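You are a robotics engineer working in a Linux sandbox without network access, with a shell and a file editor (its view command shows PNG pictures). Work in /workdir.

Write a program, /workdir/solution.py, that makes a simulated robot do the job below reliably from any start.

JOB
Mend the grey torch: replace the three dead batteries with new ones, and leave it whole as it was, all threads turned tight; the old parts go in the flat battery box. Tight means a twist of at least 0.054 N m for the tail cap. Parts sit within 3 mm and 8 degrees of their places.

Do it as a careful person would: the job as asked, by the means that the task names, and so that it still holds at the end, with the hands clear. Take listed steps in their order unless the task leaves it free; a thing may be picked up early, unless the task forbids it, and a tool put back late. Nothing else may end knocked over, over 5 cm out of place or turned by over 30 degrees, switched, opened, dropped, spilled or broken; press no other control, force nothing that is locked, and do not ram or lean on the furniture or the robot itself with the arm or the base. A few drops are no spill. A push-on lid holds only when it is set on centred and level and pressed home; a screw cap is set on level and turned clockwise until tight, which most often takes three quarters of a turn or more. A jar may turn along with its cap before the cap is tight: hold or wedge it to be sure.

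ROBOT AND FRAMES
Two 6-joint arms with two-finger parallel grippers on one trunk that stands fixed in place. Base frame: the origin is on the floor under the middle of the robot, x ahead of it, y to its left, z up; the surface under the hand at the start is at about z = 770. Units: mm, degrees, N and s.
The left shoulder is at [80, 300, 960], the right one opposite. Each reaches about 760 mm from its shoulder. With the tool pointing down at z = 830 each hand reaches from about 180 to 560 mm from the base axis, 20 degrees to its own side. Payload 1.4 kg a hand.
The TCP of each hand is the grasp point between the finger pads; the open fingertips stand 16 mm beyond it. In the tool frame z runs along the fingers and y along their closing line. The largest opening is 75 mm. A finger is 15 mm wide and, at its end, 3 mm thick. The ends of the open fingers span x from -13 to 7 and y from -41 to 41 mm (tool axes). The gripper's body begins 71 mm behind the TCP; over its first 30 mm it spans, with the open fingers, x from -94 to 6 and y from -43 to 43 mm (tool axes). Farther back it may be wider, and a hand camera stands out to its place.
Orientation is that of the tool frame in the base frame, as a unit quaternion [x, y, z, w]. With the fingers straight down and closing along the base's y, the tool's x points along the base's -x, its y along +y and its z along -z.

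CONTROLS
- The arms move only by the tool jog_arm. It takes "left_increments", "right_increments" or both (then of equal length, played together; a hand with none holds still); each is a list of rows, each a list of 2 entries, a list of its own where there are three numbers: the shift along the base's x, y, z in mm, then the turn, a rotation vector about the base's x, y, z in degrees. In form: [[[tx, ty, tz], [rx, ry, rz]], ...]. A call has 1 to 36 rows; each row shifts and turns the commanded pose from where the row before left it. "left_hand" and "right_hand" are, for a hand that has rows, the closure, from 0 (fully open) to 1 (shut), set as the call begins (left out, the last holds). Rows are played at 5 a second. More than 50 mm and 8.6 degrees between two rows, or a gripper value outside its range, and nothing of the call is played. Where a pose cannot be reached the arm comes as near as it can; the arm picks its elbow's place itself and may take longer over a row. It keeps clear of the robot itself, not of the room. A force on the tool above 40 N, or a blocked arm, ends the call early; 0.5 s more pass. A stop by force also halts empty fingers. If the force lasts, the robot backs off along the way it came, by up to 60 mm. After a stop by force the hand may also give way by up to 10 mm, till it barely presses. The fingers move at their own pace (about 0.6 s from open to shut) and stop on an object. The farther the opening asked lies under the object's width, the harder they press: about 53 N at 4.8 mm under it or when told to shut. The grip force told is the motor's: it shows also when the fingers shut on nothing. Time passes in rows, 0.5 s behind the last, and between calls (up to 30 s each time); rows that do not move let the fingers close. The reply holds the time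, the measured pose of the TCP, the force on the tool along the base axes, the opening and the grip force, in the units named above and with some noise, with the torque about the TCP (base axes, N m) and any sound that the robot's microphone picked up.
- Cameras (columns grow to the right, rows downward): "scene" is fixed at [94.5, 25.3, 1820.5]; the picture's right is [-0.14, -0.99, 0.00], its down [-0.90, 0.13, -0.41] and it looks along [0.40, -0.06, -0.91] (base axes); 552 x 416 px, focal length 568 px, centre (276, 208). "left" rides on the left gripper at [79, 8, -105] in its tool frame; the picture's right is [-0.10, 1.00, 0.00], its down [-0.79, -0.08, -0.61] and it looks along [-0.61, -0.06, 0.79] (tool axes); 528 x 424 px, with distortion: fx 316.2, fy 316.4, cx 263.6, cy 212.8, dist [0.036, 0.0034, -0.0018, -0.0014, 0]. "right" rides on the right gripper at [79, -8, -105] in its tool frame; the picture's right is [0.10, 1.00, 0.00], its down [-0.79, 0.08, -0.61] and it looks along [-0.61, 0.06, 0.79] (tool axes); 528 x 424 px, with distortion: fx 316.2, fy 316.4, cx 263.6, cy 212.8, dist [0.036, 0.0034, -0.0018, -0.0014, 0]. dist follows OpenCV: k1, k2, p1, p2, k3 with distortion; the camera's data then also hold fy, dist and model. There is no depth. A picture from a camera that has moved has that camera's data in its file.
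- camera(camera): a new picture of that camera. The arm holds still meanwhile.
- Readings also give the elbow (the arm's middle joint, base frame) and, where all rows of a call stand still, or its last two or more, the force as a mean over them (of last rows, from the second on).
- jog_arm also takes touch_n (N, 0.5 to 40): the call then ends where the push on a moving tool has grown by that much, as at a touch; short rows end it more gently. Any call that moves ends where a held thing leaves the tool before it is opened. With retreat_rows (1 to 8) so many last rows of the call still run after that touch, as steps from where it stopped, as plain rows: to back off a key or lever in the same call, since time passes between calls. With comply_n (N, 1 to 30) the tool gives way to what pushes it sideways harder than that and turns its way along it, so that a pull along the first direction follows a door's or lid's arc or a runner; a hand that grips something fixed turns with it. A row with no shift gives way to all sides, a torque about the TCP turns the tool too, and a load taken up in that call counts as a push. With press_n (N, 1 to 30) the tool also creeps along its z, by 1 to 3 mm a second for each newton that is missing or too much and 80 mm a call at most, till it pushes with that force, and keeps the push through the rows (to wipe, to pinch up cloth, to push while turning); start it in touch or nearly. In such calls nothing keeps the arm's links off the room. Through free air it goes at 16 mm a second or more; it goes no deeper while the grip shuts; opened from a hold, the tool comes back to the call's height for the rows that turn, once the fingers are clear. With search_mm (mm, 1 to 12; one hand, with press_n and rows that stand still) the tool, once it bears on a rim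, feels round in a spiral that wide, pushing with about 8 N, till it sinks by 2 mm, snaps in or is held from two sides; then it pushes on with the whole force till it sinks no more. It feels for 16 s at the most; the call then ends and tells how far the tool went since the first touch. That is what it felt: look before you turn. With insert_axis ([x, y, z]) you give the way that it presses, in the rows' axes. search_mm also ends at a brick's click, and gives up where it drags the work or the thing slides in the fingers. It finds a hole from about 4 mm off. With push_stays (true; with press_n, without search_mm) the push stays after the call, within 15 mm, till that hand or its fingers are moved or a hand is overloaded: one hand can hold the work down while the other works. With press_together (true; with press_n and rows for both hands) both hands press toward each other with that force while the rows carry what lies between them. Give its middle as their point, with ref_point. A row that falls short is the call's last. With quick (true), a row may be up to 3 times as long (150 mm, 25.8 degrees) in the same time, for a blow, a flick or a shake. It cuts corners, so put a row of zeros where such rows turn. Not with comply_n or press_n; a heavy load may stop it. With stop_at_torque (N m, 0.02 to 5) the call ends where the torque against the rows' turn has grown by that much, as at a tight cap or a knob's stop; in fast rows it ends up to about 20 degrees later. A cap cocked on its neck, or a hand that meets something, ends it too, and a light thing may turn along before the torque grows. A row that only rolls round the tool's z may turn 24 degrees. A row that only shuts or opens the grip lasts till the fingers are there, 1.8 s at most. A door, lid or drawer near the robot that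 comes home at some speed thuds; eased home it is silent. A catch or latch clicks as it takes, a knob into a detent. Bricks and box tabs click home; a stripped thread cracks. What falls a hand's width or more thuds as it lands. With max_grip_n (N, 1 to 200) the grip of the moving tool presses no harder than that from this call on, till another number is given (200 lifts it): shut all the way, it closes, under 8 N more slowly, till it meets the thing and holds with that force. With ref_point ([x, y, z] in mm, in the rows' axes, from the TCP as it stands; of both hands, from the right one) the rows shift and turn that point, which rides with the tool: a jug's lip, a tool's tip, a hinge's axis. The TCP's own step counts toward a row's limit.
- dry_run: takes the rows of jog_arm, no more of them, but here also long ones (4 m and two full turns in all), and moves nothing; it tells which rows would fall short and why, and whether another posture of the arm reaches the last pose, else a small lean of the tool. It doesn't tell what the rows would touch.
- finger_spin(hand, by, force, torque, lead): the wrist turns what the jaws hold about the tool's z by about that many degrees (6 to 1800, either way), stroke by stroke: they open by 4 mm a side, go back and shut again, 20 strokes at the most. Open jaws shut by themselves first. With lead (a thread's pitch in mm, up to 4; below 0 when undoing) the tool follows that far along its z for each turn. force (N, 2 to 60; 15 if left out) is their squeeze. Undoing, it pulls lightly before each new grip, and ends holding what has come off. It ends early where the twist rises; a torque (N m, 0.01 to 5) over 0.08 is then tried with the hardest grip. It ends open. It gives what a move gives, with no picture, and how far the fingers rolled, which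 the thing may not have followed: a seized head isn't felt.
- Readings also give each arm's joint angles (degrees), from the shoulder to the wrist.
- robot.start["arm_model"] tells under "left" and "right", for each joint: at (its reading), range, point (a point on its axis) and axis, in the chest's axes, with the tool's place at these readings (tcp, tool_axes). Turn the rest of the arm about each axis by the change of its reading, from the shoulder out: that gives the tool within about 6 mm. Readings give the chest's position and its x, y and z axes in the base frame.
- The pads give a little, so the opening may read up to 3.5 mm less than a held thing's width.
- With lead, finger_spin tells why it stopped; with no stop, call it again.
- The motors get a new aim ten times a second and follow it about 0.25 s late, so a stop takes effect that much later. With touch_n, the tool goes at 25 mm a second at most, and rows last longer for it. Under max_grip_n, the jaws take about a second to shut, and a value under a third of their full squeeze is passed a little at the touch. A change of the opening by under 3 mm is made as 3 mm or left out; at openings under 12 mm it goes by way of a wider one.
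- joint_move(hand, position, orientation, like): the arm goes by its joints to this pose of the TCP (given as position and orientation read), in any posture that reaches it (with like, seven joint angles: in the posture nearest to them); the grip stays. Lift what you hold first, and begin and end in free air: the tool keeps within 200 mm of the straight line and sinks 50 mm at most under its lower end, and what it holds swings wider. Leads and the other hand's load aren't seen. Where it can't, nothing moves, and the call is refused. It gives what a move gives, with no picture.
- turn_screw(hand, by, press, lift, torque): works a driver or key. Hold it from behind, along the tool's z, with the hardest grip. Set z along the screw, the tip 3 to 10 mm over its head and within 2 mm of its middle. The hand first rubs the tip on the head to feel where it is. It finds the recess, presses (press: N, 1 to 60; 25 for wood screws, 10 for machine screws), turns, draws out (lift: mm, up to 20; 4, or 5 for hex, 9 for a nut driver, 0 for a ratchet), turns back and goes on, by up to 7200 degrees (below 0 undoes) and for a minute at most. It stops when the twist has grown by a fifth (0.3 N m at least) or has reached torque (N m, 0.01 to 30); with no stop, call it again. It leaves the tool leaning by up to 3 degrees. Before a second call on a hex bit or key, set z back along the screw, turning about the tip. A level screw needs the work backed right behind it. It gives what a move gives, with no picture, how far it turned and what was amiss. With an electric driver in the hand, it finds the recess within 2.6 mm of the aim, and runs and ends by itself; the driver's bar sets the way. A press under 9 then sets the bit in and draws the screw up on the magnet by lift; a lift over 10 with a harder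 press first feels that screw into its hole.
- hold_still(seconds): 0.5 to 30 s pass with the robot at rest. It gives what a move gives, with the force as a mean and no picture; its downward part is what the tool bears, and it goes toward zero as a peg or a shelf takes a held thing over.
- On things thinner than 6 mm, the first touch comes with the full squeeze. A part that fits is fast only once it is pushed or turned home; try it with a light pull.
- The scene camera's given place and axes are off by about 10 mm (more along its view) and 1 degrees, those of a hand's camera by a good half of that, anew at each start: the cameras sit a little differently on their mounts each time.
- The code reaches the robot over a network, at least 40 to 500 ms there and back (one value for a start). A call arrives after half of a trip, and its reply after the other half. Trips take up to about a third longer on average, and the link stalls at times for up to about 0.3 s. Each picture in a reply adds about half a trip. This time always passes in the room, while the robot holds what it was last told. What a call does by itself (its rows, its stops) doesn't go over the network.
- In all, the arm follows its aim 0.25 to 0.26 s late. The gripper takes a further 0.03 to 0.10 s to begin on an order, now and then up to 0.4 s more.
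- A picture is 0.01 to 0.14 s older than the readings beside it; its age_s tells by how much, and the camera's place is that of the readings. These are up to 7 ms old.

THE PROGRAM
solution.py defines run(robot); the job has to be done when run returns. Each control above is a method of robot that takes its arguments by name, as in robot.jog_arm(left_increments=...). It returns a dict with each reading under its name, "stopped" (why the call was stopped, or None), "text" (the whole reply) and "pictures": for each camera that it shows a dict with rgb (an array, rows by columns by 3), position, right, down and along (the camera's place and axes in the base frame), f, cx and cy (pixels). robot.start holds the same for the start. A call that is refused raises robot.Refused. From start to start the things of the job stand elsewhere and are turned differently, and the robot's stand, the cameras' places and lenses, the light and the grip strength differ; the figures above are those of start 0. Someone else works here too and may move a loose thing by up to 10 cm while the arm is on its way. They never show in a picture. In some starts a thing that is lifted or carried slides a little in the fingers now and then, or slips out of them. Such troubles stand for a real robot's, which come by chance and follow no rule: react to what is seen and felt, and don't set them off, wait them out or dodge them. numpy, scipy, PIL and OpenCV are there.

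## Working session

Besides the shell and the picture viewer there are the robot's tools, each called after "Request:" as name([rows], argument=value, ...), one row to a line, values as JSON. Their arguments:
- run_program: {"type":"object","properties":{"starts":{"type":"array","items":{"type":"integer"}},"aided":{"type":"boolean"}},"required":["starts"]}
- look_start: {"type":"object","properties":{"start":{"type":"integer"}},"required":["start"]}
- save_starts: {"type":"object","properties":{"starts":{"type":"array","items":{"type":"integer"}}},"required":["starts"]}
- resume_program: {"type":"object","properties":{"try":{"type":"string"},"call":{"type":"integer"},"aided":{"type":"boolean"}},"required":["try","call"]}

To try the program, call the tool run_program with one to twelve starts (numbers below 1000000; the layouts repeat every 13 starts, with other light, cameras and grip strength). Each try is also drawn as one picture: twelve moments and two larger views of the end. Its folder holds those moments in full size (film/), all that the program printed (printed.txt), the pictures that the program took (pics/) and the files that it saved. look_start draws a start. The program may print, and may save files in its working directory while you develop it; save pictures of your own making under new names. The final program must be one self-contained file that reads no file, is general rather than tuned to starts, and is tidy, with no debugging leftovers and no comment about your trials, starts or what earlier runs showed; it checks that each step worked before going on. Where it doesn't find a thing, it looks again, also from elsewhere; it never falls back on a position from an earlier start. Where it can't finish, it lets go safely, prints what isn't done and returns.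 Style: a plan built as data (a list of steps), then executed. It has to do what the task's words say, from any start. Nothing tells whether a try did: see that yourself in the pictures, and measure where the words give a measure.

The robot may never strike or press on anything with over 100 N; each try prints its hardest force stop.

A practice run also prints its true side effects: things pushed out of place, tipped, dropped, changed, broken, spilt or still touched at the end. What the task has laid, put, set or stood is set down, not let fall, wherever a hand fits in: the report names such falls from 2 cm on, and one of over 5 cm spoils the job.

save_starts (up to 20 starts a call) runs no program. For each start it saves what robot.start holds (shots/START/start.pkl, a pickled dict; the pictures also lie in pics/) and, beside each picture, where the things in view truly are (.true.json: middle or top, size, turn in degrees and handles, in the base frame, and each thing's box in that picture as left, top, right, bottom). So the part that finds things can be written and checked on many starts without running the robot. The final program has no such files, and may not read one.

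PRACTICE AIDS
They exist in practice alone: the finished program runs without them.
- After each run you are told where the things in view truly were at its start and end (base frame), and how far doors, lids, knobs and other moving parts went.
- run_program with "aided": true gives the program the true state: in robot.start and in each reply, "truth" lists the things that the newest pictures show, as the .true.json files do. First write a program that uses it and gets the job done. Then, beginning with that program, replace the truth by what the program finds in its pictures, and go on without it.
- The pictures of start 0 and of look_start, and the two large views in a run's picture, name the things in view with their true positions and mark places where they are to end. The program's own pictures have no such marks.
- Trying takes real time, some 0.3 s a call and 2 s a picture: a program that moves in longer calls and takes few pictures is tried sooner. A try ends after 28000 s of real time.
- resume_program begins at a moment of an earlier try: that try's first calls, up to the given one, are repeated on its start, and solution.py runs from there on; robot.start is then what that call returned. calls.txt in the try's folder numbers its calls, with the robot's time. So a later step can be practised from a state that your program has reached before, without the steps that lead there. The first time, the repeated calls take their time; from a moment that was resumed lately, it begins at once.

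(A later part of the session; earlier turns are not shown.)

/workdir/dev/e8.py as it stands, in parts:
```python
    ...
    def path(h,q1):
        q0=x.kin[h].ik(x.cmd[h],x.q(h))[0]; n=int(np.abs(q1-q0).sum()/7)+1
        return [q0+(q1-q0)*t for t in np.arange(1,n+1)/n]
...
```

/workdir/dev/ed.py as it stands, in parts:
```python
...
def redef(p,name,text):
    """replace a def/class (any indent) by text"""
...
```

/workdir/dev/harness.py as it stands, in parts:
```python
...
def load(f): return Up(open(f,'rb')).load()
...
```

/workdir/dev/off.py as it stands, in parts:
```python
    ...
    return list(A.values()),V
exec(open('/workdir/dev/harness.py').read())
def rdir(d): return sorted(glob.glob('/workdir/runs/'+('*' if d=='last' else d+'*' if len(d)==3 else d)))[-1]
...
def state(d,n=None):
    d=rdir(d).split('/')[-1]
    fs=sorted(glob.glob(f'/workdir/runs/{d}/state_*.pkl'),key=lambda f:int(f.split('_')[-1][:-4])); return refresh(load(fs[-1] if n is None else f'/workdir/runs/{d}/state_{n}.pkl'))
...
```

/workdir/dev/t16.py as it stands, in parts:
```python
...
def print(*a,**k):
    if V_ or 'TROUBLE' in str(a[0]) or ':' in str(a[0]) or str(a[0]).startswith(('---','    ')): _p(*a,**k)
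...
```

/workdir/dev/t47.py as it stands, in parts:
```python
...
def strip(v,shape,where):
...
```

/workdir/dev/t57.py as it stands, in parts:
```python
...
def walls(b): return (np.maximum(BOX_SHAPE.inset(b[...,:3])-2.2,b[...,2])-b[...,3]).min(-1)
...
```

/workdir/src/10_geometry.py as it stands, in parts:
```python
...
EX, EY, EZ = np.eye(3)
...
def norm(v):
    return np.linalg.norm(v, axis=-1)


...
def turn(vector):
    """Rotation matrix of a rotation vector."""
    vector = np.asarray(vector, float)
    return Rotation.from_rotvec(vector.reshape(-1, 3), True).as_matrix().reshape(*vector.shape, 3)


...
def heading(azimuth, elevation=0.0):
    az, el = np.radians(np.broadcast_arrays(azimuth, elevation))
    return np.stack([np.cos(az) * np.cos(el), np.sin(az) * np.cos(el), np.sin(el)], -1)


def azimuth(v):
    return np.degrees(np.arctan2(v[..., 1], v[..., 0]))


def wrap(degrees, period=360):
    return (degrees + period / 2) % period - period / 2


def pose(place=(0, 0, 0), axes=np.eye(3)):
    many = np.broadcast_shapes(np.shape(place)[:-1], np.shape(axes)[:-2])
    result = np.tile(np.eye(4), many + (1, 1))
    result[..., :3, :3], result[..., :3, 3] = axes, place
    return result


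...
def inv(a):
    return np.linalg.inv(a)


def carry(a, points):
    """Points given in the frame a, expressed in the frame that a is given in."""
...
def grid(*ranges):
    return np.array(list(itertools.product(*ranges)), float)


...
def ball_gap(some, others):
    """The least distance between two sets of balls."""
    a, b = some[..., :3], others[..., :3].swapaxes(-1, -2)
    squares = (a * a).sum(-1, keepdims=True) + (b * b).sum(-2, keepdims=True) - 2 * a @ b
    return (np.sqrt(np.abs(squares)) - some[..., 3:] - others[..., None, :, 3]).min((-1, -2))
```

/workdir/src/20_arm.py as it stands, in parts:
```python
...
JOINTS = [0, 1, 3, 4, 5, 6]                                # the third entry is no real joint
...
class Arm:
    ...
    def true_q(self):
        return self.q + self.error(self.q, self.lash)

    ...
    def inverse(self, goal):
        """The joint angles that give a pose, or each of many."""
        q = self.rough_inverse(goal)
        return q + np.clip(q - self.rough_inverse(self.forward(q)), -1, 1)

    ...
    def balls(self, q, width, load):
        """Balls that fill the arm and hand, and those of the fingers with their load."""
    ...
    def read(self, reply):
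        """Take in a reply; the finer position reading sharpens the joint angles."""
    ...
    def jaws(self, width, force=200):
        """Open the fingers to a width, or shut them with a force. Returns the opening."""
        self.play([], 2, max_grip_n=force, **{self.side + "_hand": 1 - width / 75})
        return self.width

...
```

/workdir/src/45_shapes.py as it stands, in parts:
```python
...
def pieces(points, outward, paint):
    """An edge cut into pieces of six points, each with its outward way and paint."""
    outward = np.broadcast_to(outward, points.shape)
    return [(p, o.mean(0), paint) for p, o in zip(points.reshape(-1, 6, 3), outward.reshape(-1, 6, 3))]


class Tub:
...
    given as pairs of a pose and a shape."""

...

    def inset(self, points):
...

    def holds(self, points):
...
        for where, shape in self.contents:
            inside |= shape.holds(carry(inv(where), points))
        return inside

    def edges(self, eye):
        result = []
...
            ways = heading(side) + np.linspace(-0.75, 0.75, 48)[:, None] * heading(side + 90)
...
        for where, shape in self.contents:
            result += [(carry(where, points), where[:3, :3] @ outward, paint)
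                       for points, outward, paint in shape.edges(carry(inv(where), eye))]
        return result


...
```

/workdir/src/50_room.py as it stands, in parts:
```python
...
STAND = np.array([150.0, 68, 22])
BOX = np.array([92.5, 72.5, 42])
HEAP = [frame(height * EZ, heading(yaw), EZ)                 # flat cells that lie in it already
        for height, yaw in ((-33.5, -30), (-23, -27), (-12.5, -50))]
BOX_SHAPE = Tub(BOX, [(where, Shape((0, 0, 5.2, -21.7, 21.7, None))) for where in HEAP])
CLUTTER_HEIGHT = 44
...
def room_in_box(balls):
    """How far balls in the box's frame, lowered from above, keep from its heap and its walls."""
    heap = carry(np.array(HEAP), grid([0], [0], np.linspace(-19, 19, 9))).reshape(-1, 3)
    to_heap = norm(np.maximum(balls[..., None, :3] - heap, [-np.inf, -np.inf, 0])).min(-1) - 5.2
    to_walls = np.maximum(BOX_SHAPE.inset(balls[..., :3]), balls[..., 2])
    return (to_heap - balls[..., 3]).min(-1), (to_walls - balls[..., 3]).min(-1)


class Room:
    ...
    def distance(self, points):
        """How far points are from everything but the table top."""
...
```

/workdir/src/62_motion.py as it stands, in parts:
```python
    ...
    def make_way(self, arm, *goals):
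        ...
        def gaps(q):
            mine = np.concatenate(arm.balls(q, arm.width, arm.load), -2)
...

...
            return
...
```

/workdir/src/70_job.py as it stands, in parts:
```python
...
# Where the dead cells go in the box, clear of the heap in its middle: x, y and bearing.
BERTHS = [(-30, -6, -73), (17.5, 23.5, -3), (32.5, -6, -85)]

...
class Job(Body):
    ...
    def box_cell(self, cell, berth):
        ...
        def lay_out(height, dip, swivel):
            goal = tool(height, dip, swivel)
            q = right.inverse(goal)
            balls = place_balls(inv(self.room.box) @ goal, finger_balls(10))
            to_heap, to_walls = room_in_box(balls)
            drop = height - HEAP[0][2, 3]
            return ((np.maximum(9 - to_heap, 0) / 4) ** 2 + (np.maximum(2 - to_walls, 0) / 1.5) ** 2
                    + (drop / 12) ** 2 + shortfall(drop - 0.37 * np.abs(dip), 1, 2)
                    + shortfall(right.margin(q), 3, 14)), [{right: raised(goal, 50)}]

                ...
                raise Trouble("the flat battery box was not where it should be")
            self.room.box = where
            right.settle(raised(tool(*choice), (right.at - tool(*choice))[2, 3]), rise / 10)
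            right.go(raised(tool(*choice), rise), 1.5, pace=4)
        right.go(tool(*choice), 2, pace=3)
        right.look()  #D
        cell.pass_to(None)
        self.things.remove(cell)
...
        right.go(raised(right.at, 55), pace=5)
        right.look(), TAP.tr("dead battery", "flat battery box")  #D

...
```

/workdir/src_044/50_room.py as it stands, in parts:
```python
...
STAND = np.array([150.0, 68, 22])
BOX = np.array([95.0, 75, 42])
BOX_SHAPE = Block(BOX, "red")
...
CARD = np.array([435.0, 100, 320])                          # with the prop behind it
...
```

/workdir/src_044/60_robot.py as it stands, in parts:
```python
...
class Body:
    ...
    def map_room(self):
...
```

View /workdir/v/a.png

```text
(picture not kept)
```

```bash
cd /workdir; cat > /tmp/p5.py <<'E'
import sys; sys.path.insert(0,'/workdir/dev'); from ed import *
redef('45','Tub','''class Tub:
    """The shape of an open box, with its origin in the middle of its top. What lies in it is
    given as pairs of a pose and a shape."""

    def __init__(self, size, contents):
        self.size, self.contents = size, contents

    def inset(self, points):
        """How far points lie within the inner faces of the walls."""
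        return (self.size[:2] / 2 - 3 - np.abs(points[..., :2])).min(-1)

    def holds(self, points):
        inside = (np.abs(self.inset(points) + 1.2) < 0.6) & (points[..., 2] < -0.6)
        for where, shape in self.contents:
            inside |= shape.holds(carry(inv(where), points))
        return inside

    def edges(self, eye):
        result = []
        for side in range(0, 360, 90):
            ways = heading(side) + np.linspace(-0.75, 0.75, 48)[:, None] * heading(side + 90)
            for inset, depth, paint in (0, 0.5, "red"), (0, 0.5, None), (2.3, 0.5, None), (1, self.size[2], None):
                result += pieces(ways * (self.size / 2 - inset) - depth * EZ, heading(side), paint)
        for where, shape in self.contents:
            result += [(carry(where, points), where[:3, :3] @ outward, paint)
                       for points, outward, paint in shape.edges(carry(inv(where), eye))]
        return result
''')
sub('50','[95.0, 75, 42]','[92.5, 72.5, 42]','Tub(BOX, "red", ','Tub(BOX, ','BOX_SHAPE.inset(balls[..., :3]) - 2.2','BOX_SHAPE.inset(balls[..., :3])')
sub('70','[(-31, -7, -77), (19, 24, -2), (33.5, -5, -85)]','[(-30, -6, -73), (17.5, 23.5, -3), (32.5, -6, -85)]','right.jaws(13)','right.jaws(12.7)','np.maximum(3 - to_walls, 0) / 2','np.maximum(2 - to_walls, 0) / 1.5')
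sub('62','''            mine = np.concatenate(arm.balls(q, arm.width, arm.load), -2)
            return ball_gap(mine, np.concatenate(busy, -2).reshape(-1, 4))

        busy = arm.other.balls(arm.other.inverse(np.array(goals)), 50, arm.other.load)
        if gaps(arm.true_q) > 45:''','''            mine = np.concatenate(arm.balls(q, arm.width, arm.load), -2)
            return np.array([ball_gap(balls, busy.reshape(-1, 4)) for balls in mine])

        busy = np.hstack(arm.other.balls(arm.other.inverse(np.array(goals)), 50, arm.other.load))
        if gaps(arm.true_q[None]) > 45:''')
E
python3 /tmp/p5.py; cat > dev/t62.py <<'E'
exec(open('/workdir/dev/off.py').read())
for s in 13,17,20,25,23,15,21,18,14:
    L=load(f'/workdir/runs/044_start{s}/log.pkl')
    for n,name,kw,r in L:
        if 'out of reach' in r['text']:
            h='left' if 'left_increments' in kw else 'right'
            print(s,n,h,r[h+'_joint angles'],[l[:260] for l in r['text'].split('\n') if 'out of reach' in l])
j=state('044_start14',1125); print(j.left.limits,j.right.limits)
E
python3 dev/t62.py; grep -h unsettled runs/044*/log.txt | sed 's/  */ /g' | awk '{print}' | head -40
```

```text
13 605 left [20.3, 60.9, 0.0, 80.3, -83.9, 7.2, 68.9] ["left hand out of reach, approached as far as the arm can: row 1 (row 1: the arm can't take that pose from this posture; short by 0.0 mm and 3.0 degrees)"]
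17 221 left [54.0, 27.6, 0.0, 79.0, 70.1, 84.3, -100.9] ['left hand out of reach, approached as far as the arm can: row 1 (row 1: the arm would meet the other arm; short by 7.0 mm and 1.0 degrees)']
20 470 left [44.3, -20.8, 0.0, 153.7, -7.4, 103.1, 75.7] ['right hand out of reach, approached as far as the arm can: row 2 (row 2: joint 4 at its end (1 is at the shoulder); short by 16.0 mm and 3.0 degrees)']
20 474 right [32.6, 48.5, 0.0, 65.0, 82.2, 28.4, 65.2] ['right hand out of reach, approached as far as the arm can: row 5 (row 5: joint 4 at its end (1 is at the shoulder); short by 8.0 mm and 1.0 degrees)']
20 480 right [42.3, 26.0, 0.0, 81.0, 45.9, 5.4, 112.3] ['right hand out of reach, approached as far as the arm can: row 2 (row 2: joint 5, 6 at its end (1 is at the shoulder); short by 33.0 mm and 4.0 degrees)']
20 483 right [-2.1, 33.2, 0.0, 126.2, 86.5, 12.0, 21.2] ['right hand out of reach, approached as far as the arm can: row 22 (row 22: joint 4 at its end (1 is at the shoulder); short by 13.0 mm and 2.0 degrees)']
25 623 right [51.3, 38.3, 0.0, 95.4, 56.1, 93.7, -41.3] ['right hand out of reach, approached as far as the arm can: row 4 (row 4: the arm would meet the other arm; short by 7.0 mm and 0.0 degrees)']
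[[-148.  -88.    2.  -88.    2. -118.]
 [ 173.  118.  175.   88.  178.  118.]] [[-148.  -88.    2.  -88.    2. -118.]
 [ 173.  118.  175.   88.  178.  118.]]
 unsettled 210 [-0.77 -0.64 -3.33 -0.01 0.52 -0.27]
 unsettled 362 [-2.47 -0.28 -2.39 0.29 0.72 0.06]
 unsettled 488 [-0.9 -0.13 -2.08 -0.02 0.12 -0.35]
 unsettled 524 [-2.54 2.3 -2.24 0.85 1.25 0.28]
 unsettled 559 [ 0.06 0.13 -1.01 0.07 0.55 0.36]
 unsettled 662 [ 1.19 0.72 -0.11 -0.24 -0.13 0.01]
 unsettled 348 [-0.27 0.04 -0.96 0.04 0.57 -0.01]
 unsettled 1202 [1.79 1.76 1.93 0.26 0.5 0.21]
 unsettled 1231 [ 0.65 1.12 -0.16 -0.43 0.2 0.17]
 unsettled 194 [-0.35 -0.05 -0.98 -0.16 -0.02 0.11]
 unsettled 205 [ 0.2 0.02 -0.4 -0.66 0.24 -0.06]
 unsettled 322 [ 1.67 0.97 -0.7 -0.87 -0.21 0.17]
 unsettled 365 [ 1.09 -0.33 -2. 0.28 -0.12 0.19]
 unsettled 388 [ 0.6 -0.67 0.42 -0.29 0.41 0.02]
 unsettled 607 [ 1.14 0.45 1.42 0.38 -0.08 0.21]
 unsettled 263 [ 0.78 0.37 1.24 0.11 -0.66 0.06]
 unsettled 337 [-6.56 4.46 26.85 2.04 3.11 -2.09]
 unsettled 191 [-0.21 0.29 -1.13 -0.12 -0.31 0.11]
 unsettled 274 [-0.47 -0.48 -0.57 -0.58 0.57 -0.24]
 unsettled 304 [ 0.2 1.6 0.75 1.07 -0.61 0.13]
 unsettled 320 [-0.86 -0.95 -8.34 -0.02 -0.25 -1.87]
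 unsettled 419 [ 0.21 0.44 -6.39 0.06 -0.11 -1.23]
 unsettled 286 [ 0.21 5.23 2.04 0.65 -0.07 0.22]
 unsettled 462 [ 4.51 1.4 -0.82 0.29 -0.17 0.02]
 unsettled 654 [ 0.23 -0.13 0.4 0.18 -0.24 -0.05]
 unsettled 984 [-0.82 0.33 -4.18 -0.17 -0.37 0.01]
 unsettled 342 [ 1.4 -0.11 0.13 0.35 -0.7 -0.03]
```

```bash
cd /workdir; python3 - <<'E'
import glob,re,numpy as np
for f in sorted(glob.glob('/workdir/runs/044*/log.txt')):
    last=''
    for l in open(f):
        if 'choose' in l: last=l.split('[')[0].strip()[7:]
        if 'unsettled' in l:
            v=np.array(re.findall(r'-?\d+\.\d*',l),float)
            if np.linalg.norm(v[:3])>2: print(f[-10:-8],l.split()[1],v[:3].round(1),last)
E
./sm 044 90 | grep -v '^$' | cut -c1-150; grep -h "tilt" runs/044_start17/log.txt | grep -v pan | sed 's/  */ /g' | head -8
```

```text
13 210 [-0.8 -0.6 -3.3] set down the tail cap
13 362 [-2.5 -0.3 -2.4] set down the new cell
13 488 [-0.9 -0.1 -2.1] set down the carrier
13 524 [-2.5  2.3 -2.2] pick up the carrier
14 1202 [1.8 1.8 1.9] pick up the dead cell
17 322 [ 1.7  1.  -0.7] hand over the carrier
17 365 [ 1.1 -0.3 -2. ] pull a cell
18 337 [-6.6  4.5 26.8] pull a cell
20 320 [-0.9 -1.  -8.3] pull a cell
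20 419 [ 0.2  0.4 -6.4] put in a cell
21 286 [0.2 5.2 2. ] hand over the carrier
21 462 [ 4.5  1.4 -0.8] hand over the carrier
23 984 [-0.8  0.3 -4.2] pick up the carrier
--- 044_start13
 1 find the torch and the new cells: the stand with the new cells is not in sight
 2 put in new cell 1: the new cell is not where it should be
 2 put in new cell 1: there is no room or reach to pick up the new cell
 1 put in new cell 1: the left hand fell short
 1 put in new cell 1: the carrier is not where it should be
 1 FAILED put in new cell 1
367 t=657 fetch new cell 1 20:12 1584 MB|667 t=1116 end 20:25 1584 MB|
--- 044_start14
 1 put in new cell 2: a new cell does not go into its slot
 3 put in new cell 3: a new cell does not go into its slot
1240 t=1838 take the hands clear 20:55 1582 MB|1240 t=1838 end 20:55 1582 MB|
--- 044_start15
 1 take out the carrier: stopped in row 5 (left hand): the arm was blocked; the commanded pos
 1 take out the carrier: stopped in row 6 (left hand): the arm was blocked; the commanded pos
 4 take out the carrier: the left hand got no proper hold of the carrier
 1 FAILED take out the carrier
199 t=412 set the tail cap aside 20:03 232 MB|420 t=743 end 20:11 232 MB|
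--- 044_start17
 1 take out the carrier: the left hand fell short
 2 put in new cell 1: a new cell does not go into its slot
 1 put in new cell 1: stopped in row 5 (right hand): the held thing left the tool; the comman
 1 put in new cell 1: there is no room or reach to pick up the carrier
 1 put in new cell 1: the new cell is not where it should be
 1 put in new cell 1: a new cell does not go into its slot
 1 FAILED put in new cell 1
432 t=896 fetch new cell 1 20:19 1574 MB|710 t=1388 end 20:33 1574 MB|
--- 044_start18
 1 pull out dead cell 1: the left hand got no proper hold of the dead cell
 1 pull out dead cell 1: the left hand cannot reach that far
 4 pull out dead cell 1: the left hand got no proper hold of the dead cell
 1 FAILED pull out dead cell 1
250 t=461 take out the carrier 20:05 228 MB|445 t=745 end 20:14 1578 MB|
--- 044_start20
 1 take out the carrier: stopped in row 3 (left hand): the arm was blocked (forearm on someth
 1 put in new cell 1: the left hand fell short
 1 put in new cell 1: the right hand fell short
 1 put in new cell 1: the right hand cannot reach that far
 2 put in new cell 1: the right hand fell short
 1 put in new cell 1: the new cell is not where it should be
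 1 FAILED put in new cell 1
393 t=775 fetch new cell 1 20:15 1589 MB|488 t=928 end 20:20 1589 MB|
--- 044_start21
 1 put in new cell 1: the left hand got no proper hold of the new cell
 6 fetch new cell 2: the new cell is not where it should be
 1 FAILED fetch new cell 2
544 t=892 lay dead cell 2 aside 20:20 1591 MB|607 t=1019 end 20:24 1591 MB|
--- 044_start23
 1 pull out dead cell 1: the left hand finds no free way
 1 put the carrier back: stopped in row 11 (left hand): the held thing left the tool; the com
 4 put the carrier back: the carrier is not where it should be
 1 put the carrier back: the left hand got no proper hold of the carrier
 1 FAILED put the carrier back
746 t=1173 put in new cell 3 20:27 1588 MB|987 t=1621 end 20:39 1588 MB|
--- 044_start25
 2 put in new cell 1: a new cell does not go into its slot
 2 put in new cell 1: the new cell is not where it should be
 1 put in new cell 1: the right hand fell short
 1 put in new cell 1: the carrier is not where it should be
 1 FAILED put in new cell 1
347 t=625 fetch new cell 1 20:11 1475 MB|632 t=1069 end 20:25 1475 MB|
 tilt 246 [ -6.2 -12.84 -1.1 0.93 -0.09 -1.38]
 tilt 248 [ -3.75 -11.83 0.87 1.35 -0.08 -2.06]
 tilt 251 [ -4.65 -10.75 1.19 0.64 -0.63 -1.99]
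 tilt 254 [-5.16 -1.99 3.05 -0.09 -1.02 -0.74]
 tilt 258 [ -0.93 -12.42 2.58 0. -0.8 -1.78]
 tilt 261 [ -1.97 -11.82 0.43 0.18 -0.52 -1.52]
```

```bash
cd /workdir; cat > dev/t63.py <<'E'
exec(open('/workdir/dev/off.py').read())
def at(run,ns):
    L={n:r for n,_,_,r in load(f'/workdir/runs/{run}/log.pkl')}; j=state(run)
    for n in ns:
        for a in j.arms: a.read(L[n]); a.load=None
        B=[np.vstack(a.balls(a.true_q,a.width,None)) for a in j.arms]; D=norm(B[0][:,None,:3]-B[1][:,:3])-B[0][:,3:]-B[1][:,3]; D[29:,29:]=99
        rd=[j.room.distance(b[:,:3])-b[:,3] for b in B]
        print(run,n,j.left.q.round(),j.right.q.round(),'gap',D[:23].min().round(1),np.unravel_index(D[:23].argmin(),D[:23].shape)[:2],D[:,:23].min().round(1),'room',[(int(r.min()),int(r.argmin())) for r in rd],j.left.force,j.right.force)
if __name__=='__main__': at(sys.argv[1],map(int,sys.argv[2:]))
E
(python3 dev/t63.py 044_start17 220 221 245 246 247 248 365; python3 dev/t63.py 044_start25 623; python3 dev/t63.py 044_start20 319 320 419;python3 dev/t63.py 044_start21 286 462; python3 dev/t63.py 044_start18 337) | sed 's/np.int64//g; s/  */ /g'
```

```text
044_start17 220 [ 54. 28. 79. 70. 84. -101.] [24. 53. 70. 60. 34. -4.] gap 25.3 ((6), (2)) 25.3 room [(129, 13), (1, 6)] [ 3.8 -4.5 0.7] [-2.2 0.2 -0.2]
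044_start17 221 [ 54. 28. 79. 70. 84. -101.] [24. 53. 70. 60. 34. -4.] gap 25.3 ((6), (2)) 25.3 room [(129, 13), (1, 6)] [ 4.5 -4.8 0.4] [-2.4 -1.4 -1.5]
044_start17 245 [ 0. 11. 118. 26. 44. 31.] [ 42. 43. 121. -74. 22. -101.] gap 67.8 ((21), (36)) 72.3 room [(123, 15), (71, 21)] [ 1.3 0.9 -0.7] [-0.5 -0.4 0.7]
044_start17 246 [ -1. 21. 111. 36. 39. 32.] [ 42. 42. 121. -72. 22. -86.] gap 74.0 ((21), (36)) 73.3 room [(105, 13), (58, 21)] [-5.5 -1.8 -0.1] [ 0.7 0.8 -3.9]
044_start17 247 [ -2. 23. 111. 34. 38. 32.] [ 42. 42. 121. -72. 22. -86.] gap 68.4 ((21), (36)) 73.0 room [(96, 13), (58, 21)] [ 1.2 -0.5 2.1] [ 1. 1.4 -4.6]
044_start17 248 [ -3. 32. 105. 46. 34. 30.] [ 42. 41. 120. -70. 21. -70.] gap 73.2 ((21), (36)) 73.7 room [(72, 6), (43, 21)] [-4.6 -3. 0.7] [-1. -0.3 -4.4]
044_start17 365 [ 20. 1. 145. -1. 65. 62.] [34. 55. 76. 57. 34. 79.] gap 64.0 ((16), (21)) 64.0 room [(42, 21), (36, 6)] [-0.5 1.3 2. ] [ 1.8 -0.1 -1.4]
044_start25 623 [18. 13. 97. 68. 89. 84.] [ 51. 38. 95. 56. 94. -41.] gap 5.9 ((21), (5)) 5.9 room [(97, 46), (71, 46)] [-3.1 1.9 -1.4] [ 0.5 -1.1 -2.6]
044_start20 319 [ -4. 2. 108. 69. 91. -7.] [36. 59. 68. 61. 20. 64.] gap 189.1 ((16), (23)) 212.9 room [(131, 21), (14, 6)] [ 0.4 -1.7 -2.1] [ 6.4 0.9 -3.1]
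044_start20 320 [ -4. 2. 108. 69. 91. -7.] [36. 59. 68. 61. 20. 64.] gap 189.3 ((16), (23)) 213.0 room [(131, 21), (14, 6)] [ 0.7 -0.9 -1.6] [ 6. 0.7 -2.8]
044_start20 419 [-21. 0. 141. 38. 91. 101.] [31. 50. 80. 61. 29. 72.] gap 152.8 ((21), (23)) 201.9 room [(58, 35), (22, 6)] [ 0.2 0.2 -3. ] [-0.2 0.3 0.7]
044_start21 286 [ 60. -11. 156. -16. 97. -89.] [ 48. 25. 91. 53. 58. -87.] gap 14.4 ((12), (14)) 14.4 room [(22, 7), (91, 21)] [-1.4 3.5 0.3] [ 2.6 -3.6 -0.6]
044_start21 462 [ 43. 24. 103. 27. 78. 68.] [ 13. 34. 110. 47. 30. 70.] gap 33.7 ((11), (21)) 33.7 room [(80, 21), (30, 13)] [-4.3 0.6 0.7] [ 3.5 -0.6 -4.7]
044_start18 337 [31. 68. 24. 75. 58. 41.] [ 8. 43. 95. 49. 39. 101.] gap 25.1 ((16), (21)) 25.1 room [(64, 6), (21, 15)] [-25.7 13. -7.5] [-0.9 0.8 -1.3]
```

```bash
cd /workdir; cat > dev/t64.py <<'E'
exec(open('/workdir/dev/off.py').read())
L=load(f'/workdir/runs/{sys.argv[1]}/log.pkl')
for n,name,kw,r in L:
    if int(sys.argv[2])<=n<=int(sys.argv[3]) and name=='jog_arm':
        for h in 'left','right':
            if h+'_increments' in kw: print(n,h[0],np.sum(kw[h+'_increments'],0).ravel().round(1),np.array(r[h+'_joint angles'])[JOINTS],np.round(r[h+'_wrist_force']),r[h+'_grip_width'])
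E
(python3 dev/t64.py 044_start20 408 419;python3 dev/t64.py 044_start21 456 462; python3 dev/t64.py 044_start17 245 249) | sed 's/  */ /g'
```

```text
409 r [-115.1 130.2 55.7 -2.5 13.1 14.5] [31.3 50.4 79.8 60.4 28.4 71.8] [ 3. 1. -2.] 52.7
410 r [ 2. -2.9 -5.2 -1.7 -1. 0.3] [31.2 50.4 79.8 60.7 28.5 71.9] [-1. -0. -3.] 52.7
411 r [-0.6 -2.2 -1. -0.9 0.9 -0.6] [31. 50.4 79.6 61.6 28.9 71.9] [-2. 0. -1.] 52.7
412 r [ 1.6 0. 5. 1. 0.3 -0.3] [30.7 50.4 79.6 61.7 28.8 72.1] [ 4. 1. -3.] 52.7
413 r [-0.1 1.3 -1.7 -0.5 -1.5 0.4] [30.7 50.3 79.6 61.5 28.9 72.1] [-1. 1. -3.] 52.7
414 r [ 0. -0. -0.2 -0.1 -0.1 0. ] [30.7 50.2 79.6 61.4 29.3 72.2] [ 2. 0. -2.] 52.7
415 r [-0.1 0.6 2.9 0.8 0.5 -0.2] [30.7 49.8 79.6 61.1 29.3 72.2] [ 5. 2. -2.] 52.7
416 r [-1.4 -0. -9.3 0.1 2.2 -0.1] [30.7 50. 79.5 61.3 29.1 72.1] [-2. -1. 0.] 52.7
417 r [-0.1 -0.8 -2.9 -0.9 -0.4 0.2] [30.7 49.9 79.6 61.2 29.1 72.2] [1. 0. 1.] 52.7
418 r [ 0.1 0. 0.1 -0. -0. -0. ] [30.7 49.9 79.6 61.2 29.1 72.2] [-0. 1. 1.] 52.7
419 r [ 0.1 -0.1 -0. -0. 0. -0. ] [30.7 49.9 79.6 61.2 29.1 72.2] [-0. 0. 1.] 52.7
456 l [ 0.7 0.3 -0. -0.1 0.1 0.2] [ 43.5 23.6 102.8 26.9 78.3 67.7] [-4. -1. 2.] 42.2
457 l [ 0.5 0.7 -0.2 0.1 -0.3 -0.4] [ 43.4 23.6 102.8 26.8 78.3 67.7] [-3. -1. 1.] 42.2
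458 l [-1.3 -1.5 -0.2 0.3 -0.4 -0.2] [ 43.5 23.6 102.8 26.7 78.4 67.7] [-3. -1. 1.] 42.2
459 l [-0.1 -0.5 0.2 -0.2 0.3 0.6] [ 43.5 23.6 102.8 26.7 78.4 67.9] [-4. -0. 1.] 42.2
460 l [-0.2 0.4 -0.2 0.2 -0.2 -0.5] [ 43.5 23.6 102.7 26.7 78.4 67.9] [-4. 1. 0.] 42.2
461 l [ 0. 0. 0. 0. 0. -0.] [ 43.5 23.6 102.7 26.7 78.4 67.9] [-6. 0. 1.] 42.2
462 l [ 0.1 0. 0.1 0. -0. 0. ] [ 43.5 23.6 102.7 26.7 78.4 67.9] [-4. 1. 1.] 42.2
245 l [0. 0. 0. 0. 0. 0.] [ 0.1 10.6 117.8 25.5 43.9 30.7] [ 1. 1. -1.] 5.8
246 l [ -0.2 2.1 -22.3 -5.8 16.4 1.1] [ -1.1 20.5 111.2 35.7 38.8 31.8] [-6. -2. -0.] 5.8
246 r [ 1. -0.2 0.1 -5.9 15. 0.6] [ 42. 42.4 121.1 -71.8 21.7 -85.5] [ 1. 1. -4.] 28.1
247 l [ -1.4 1.1 -16.7 -0.8 0.1 -0.5] [ -1.6 23. 111.2 34.4 38. 31.5] [ 1. -0. 2.] 5.8
248 l [-2.7 0.1 -4.4 -4.7 12.9 0.1] [ -2.5 31.6 104.6 46.1 33.9 30.5] [-5. -3. 1.] 5.8
248 r [ 1.8 1.3 1.9 -4.9 13.6 0.2] [ 41.9 41. 120.4 -69.8 20.9 -70.1] [-1. -0. -4.] 28.1
249 l [-10.2 -4.1 -18.4 -0.9 3.4 0.6] [ -2.4 34. 105.9 44.6 33. 30.8] [1. 1. 2.] 5.8
```

```bash
cd /workdir; cat > dev/t65.py <<'E'
exec(open('/workdir/dev/off.py').read())
for s in 13,14,15,17,18,20,21,23,25:
    j=state(f'044_start{s}'); T=[]
    for f in glob.glob(f'/workdir/shots/{s}/pics/*.true.json'):
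        t=json.load(open(f)); T+=t['things'] if isinstance(t,dict) else t
    c=[t for t in T if 'leaflet' in t['name']]
    if not c: print(s,'none',carry(j.room.card,CARD*[0,-.45,-.47]).round(),azimuth(j.room.card[:3,0]).round()); continue
    c=c[0]; W=pose(np.array(c['centre'])-[3,0,2.5],turn(c['yaw']*EZ)); P=carry(W,grid([-210,210],[-96,96],[-132])); P=P[np.argsort((P-W[:3,3])@(W[:3,1]*np.sign(W[0,1])))[:2]]
    print(s,c['centre'],c['yaw'],c['size'],(carry(inv(j.room.card),P)+[0,50,0]).round()[:,:2].ravel())
E
python3 dev/t65.py; grep -h "! .*blocked" runs/044*/log.txt | cut -c1-100
```

```text
13 none [606. -47. 768.] -86.0
14 none [512. 145. 768.] -94.0
15 none [458. 125. 768.] -89.0
17 none [502.  53. 768.] -91.0
18 none [564. -43. 768.] -88.0
20 none [480. 193. 768.] -93.0
21 none [452.  53. 768.] -91.0
23 none [572. 129. 768.] -93.0
25 none [444.  -3. 768.] -88.0
  ! 224 jog_arm stopped in row 5 (left hand): the arm was blocked; the commanded pose is now the mea
  ! 248 jog_arm stopped in row 6 (left hand): the arm was blocked; the commanded pose is now the mea
  ! 219 jog_arm stopped in row 3 (left hand): the arm was blocked (forearm on something outside); th
```

```bash
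cd /workdir; cat > dev/t65.py <<'E'
exec(open('/workdir/dev/off.py').read())
for s in 13,14,15,17,18,20,21,23:
    j=state(f'044_start{s}')
    try: k=state(f'014_start{s%13}',72)
    except Exception: continue
    c=[t for v in k.survey for t in v.truth if 'leaflet' in t['name']]
    c=c[0]; W=pose(np.array(c['centre'])-[3,0,2.5],turn(c['yaw']*EZ)); P=carry(W,grid([-210,210],[-96,96],[-132])); P=P[np.argsort((P-W[:3,3])@(W[:3,1]*np.sign(W[0,1])))[:2]]
    print(s,c['centre'],c['yaw'],c['size'],(carry(inv(j.room.card),P)+[0,50,0]).round()[:,:2].ravel())
    b=[t for v in k.survey for t in v.truth if t['name']=='flat battery box']; _p=print; print=lambda *a:0; k.map_room(); print=_p
    if k.room.box is not None: print('    box',(k.room.box[:2,3]-b[0].get('centre',b[0].get('top'))[:2]).round(),wrap(azimuth(k.room.box[:3,0])-b[0]['yaw'],180).round())
E
python3 dev/t65.py;  (python3 dev/t63.py 044_start15 224 248; python3 dev/t63.py 044_start20 217 218 219) | sed 's/np.int64//g; s/  */ /g'; ls runs/044_start20 runs/044_start20/film
```

```text
13 [701.0, -39.0, 903.0] -86.0 [420.0, 193.0, 265.0] [-212.    1.  208.    2.]
    box [-3.  1.] 0.0
14 [608.0, 134.0, 903.0] -94.0 [420.0, 193.0, 265.0] [ 214.    3. -206.    1.]
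    box [-3. -1.] 1.0
15 [554.0, 122.0, 903.0] -89.0 [420.0, 193.0, 265.0] [-205.    0.  215.    3.]
    box [-1.  2.] 0.0
17 [595.0, 48.0, 903.0] -90.0 [420.0, 193.0, 265.0] [-205.   -3.  215.    1.]
    box [-4.  1.] 0.0
18 [658.0, -37.0, 903.0] -89.0 [420.0, 193.0, 265.0] [-214.    4.  205.   -4.]
    box [-3. -1.] 1.0
20 [573.0, 182.0, 903.0] -92.0 [420.0, 193.0, 265.0] [ 218.    4. -202.   -4.]
    box [-6.  1.] 1.0
21 [549.0, 52.0, 903.0] -92.0 [420.0, 193.0, 265.0] [ 208.   -0. -212.    6.]
    box [-6.  5.] 1.0
23 [666.0, 121.0, 903.0] -93.0 [420.0, 193.0, 265.0] [-207.   -0.  213.    1.]
    box [ 2. -1.] 1.0
044_start15 224 [ 7. 46. 90. 70. 40. 5.] [ 52. 34. 87. 48. 47. -103.] gap 54.0 ((21), (45)) 53.1 room [(-20, 6), (77, 21)] [ 3.6 0.5 -0.8] [ 4.8 3.7 -0.5]
044_start15 248 [26. 53. 82. 58. 22. 24.] [ 39. 10. 114. 48. 44. -104.] gap 62.4 ((21), (43)) 65.7 room [(-24, 6), (91, 21)] [ 1.2 0.2 -0.8] [ 0.2 0.4 -0.6]
044_start20 217 [18. 49. 86. 64. 39. 6.] [ 51. 22. 106. 37. 54. -100.] gap 51.1 ((21), (45)) 53.7 room [(-7, 6), (74, 15)] [-4. 0.7 -1.8] [-5.5 -4.3 -1.1]
044_start20 218 [18. 49. 86. 64. 39. 5.] [ 51. 22. 106. 37. 54. -100.] gap 51.1 ((21), (45)) 53.5 room [(-7, 6), (74, 15)] [ 2. -0.3 -0.3] [-4.6 -3.7 -0.9]
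044_start20 219 [18. 51. 84. 66. 39. 5.] [ 50. 24. 104. 39. 52. -100.] gap 50.7 ((16), (21)) 50.7 room [(-12, 6), (70, 21)] [ 5.9 -0.7 -0.3] [ 3.4 3.1 -0.9]
runs/044_start20:
calls.txt
film
film.png
log.pkl
log.txt
pics
printed.txt
solution.py
state_119.pkl
state_180.pkl
state_196.pkl
state_260.pkl
state_348.pkl
state_362.pkl
state_393.pkl
state_488.pkl
state_72.pkl
state_90.pkl
views.pkl

runs/044_start20/film:
00_0s.png
01_47s.png
02_75s.png
03_121s.png
04_154s.png
05_230s.png
06_289s.png
07_402s.png
08_496s.png
09_682s.png
10_797s.png
11_928s.png
```

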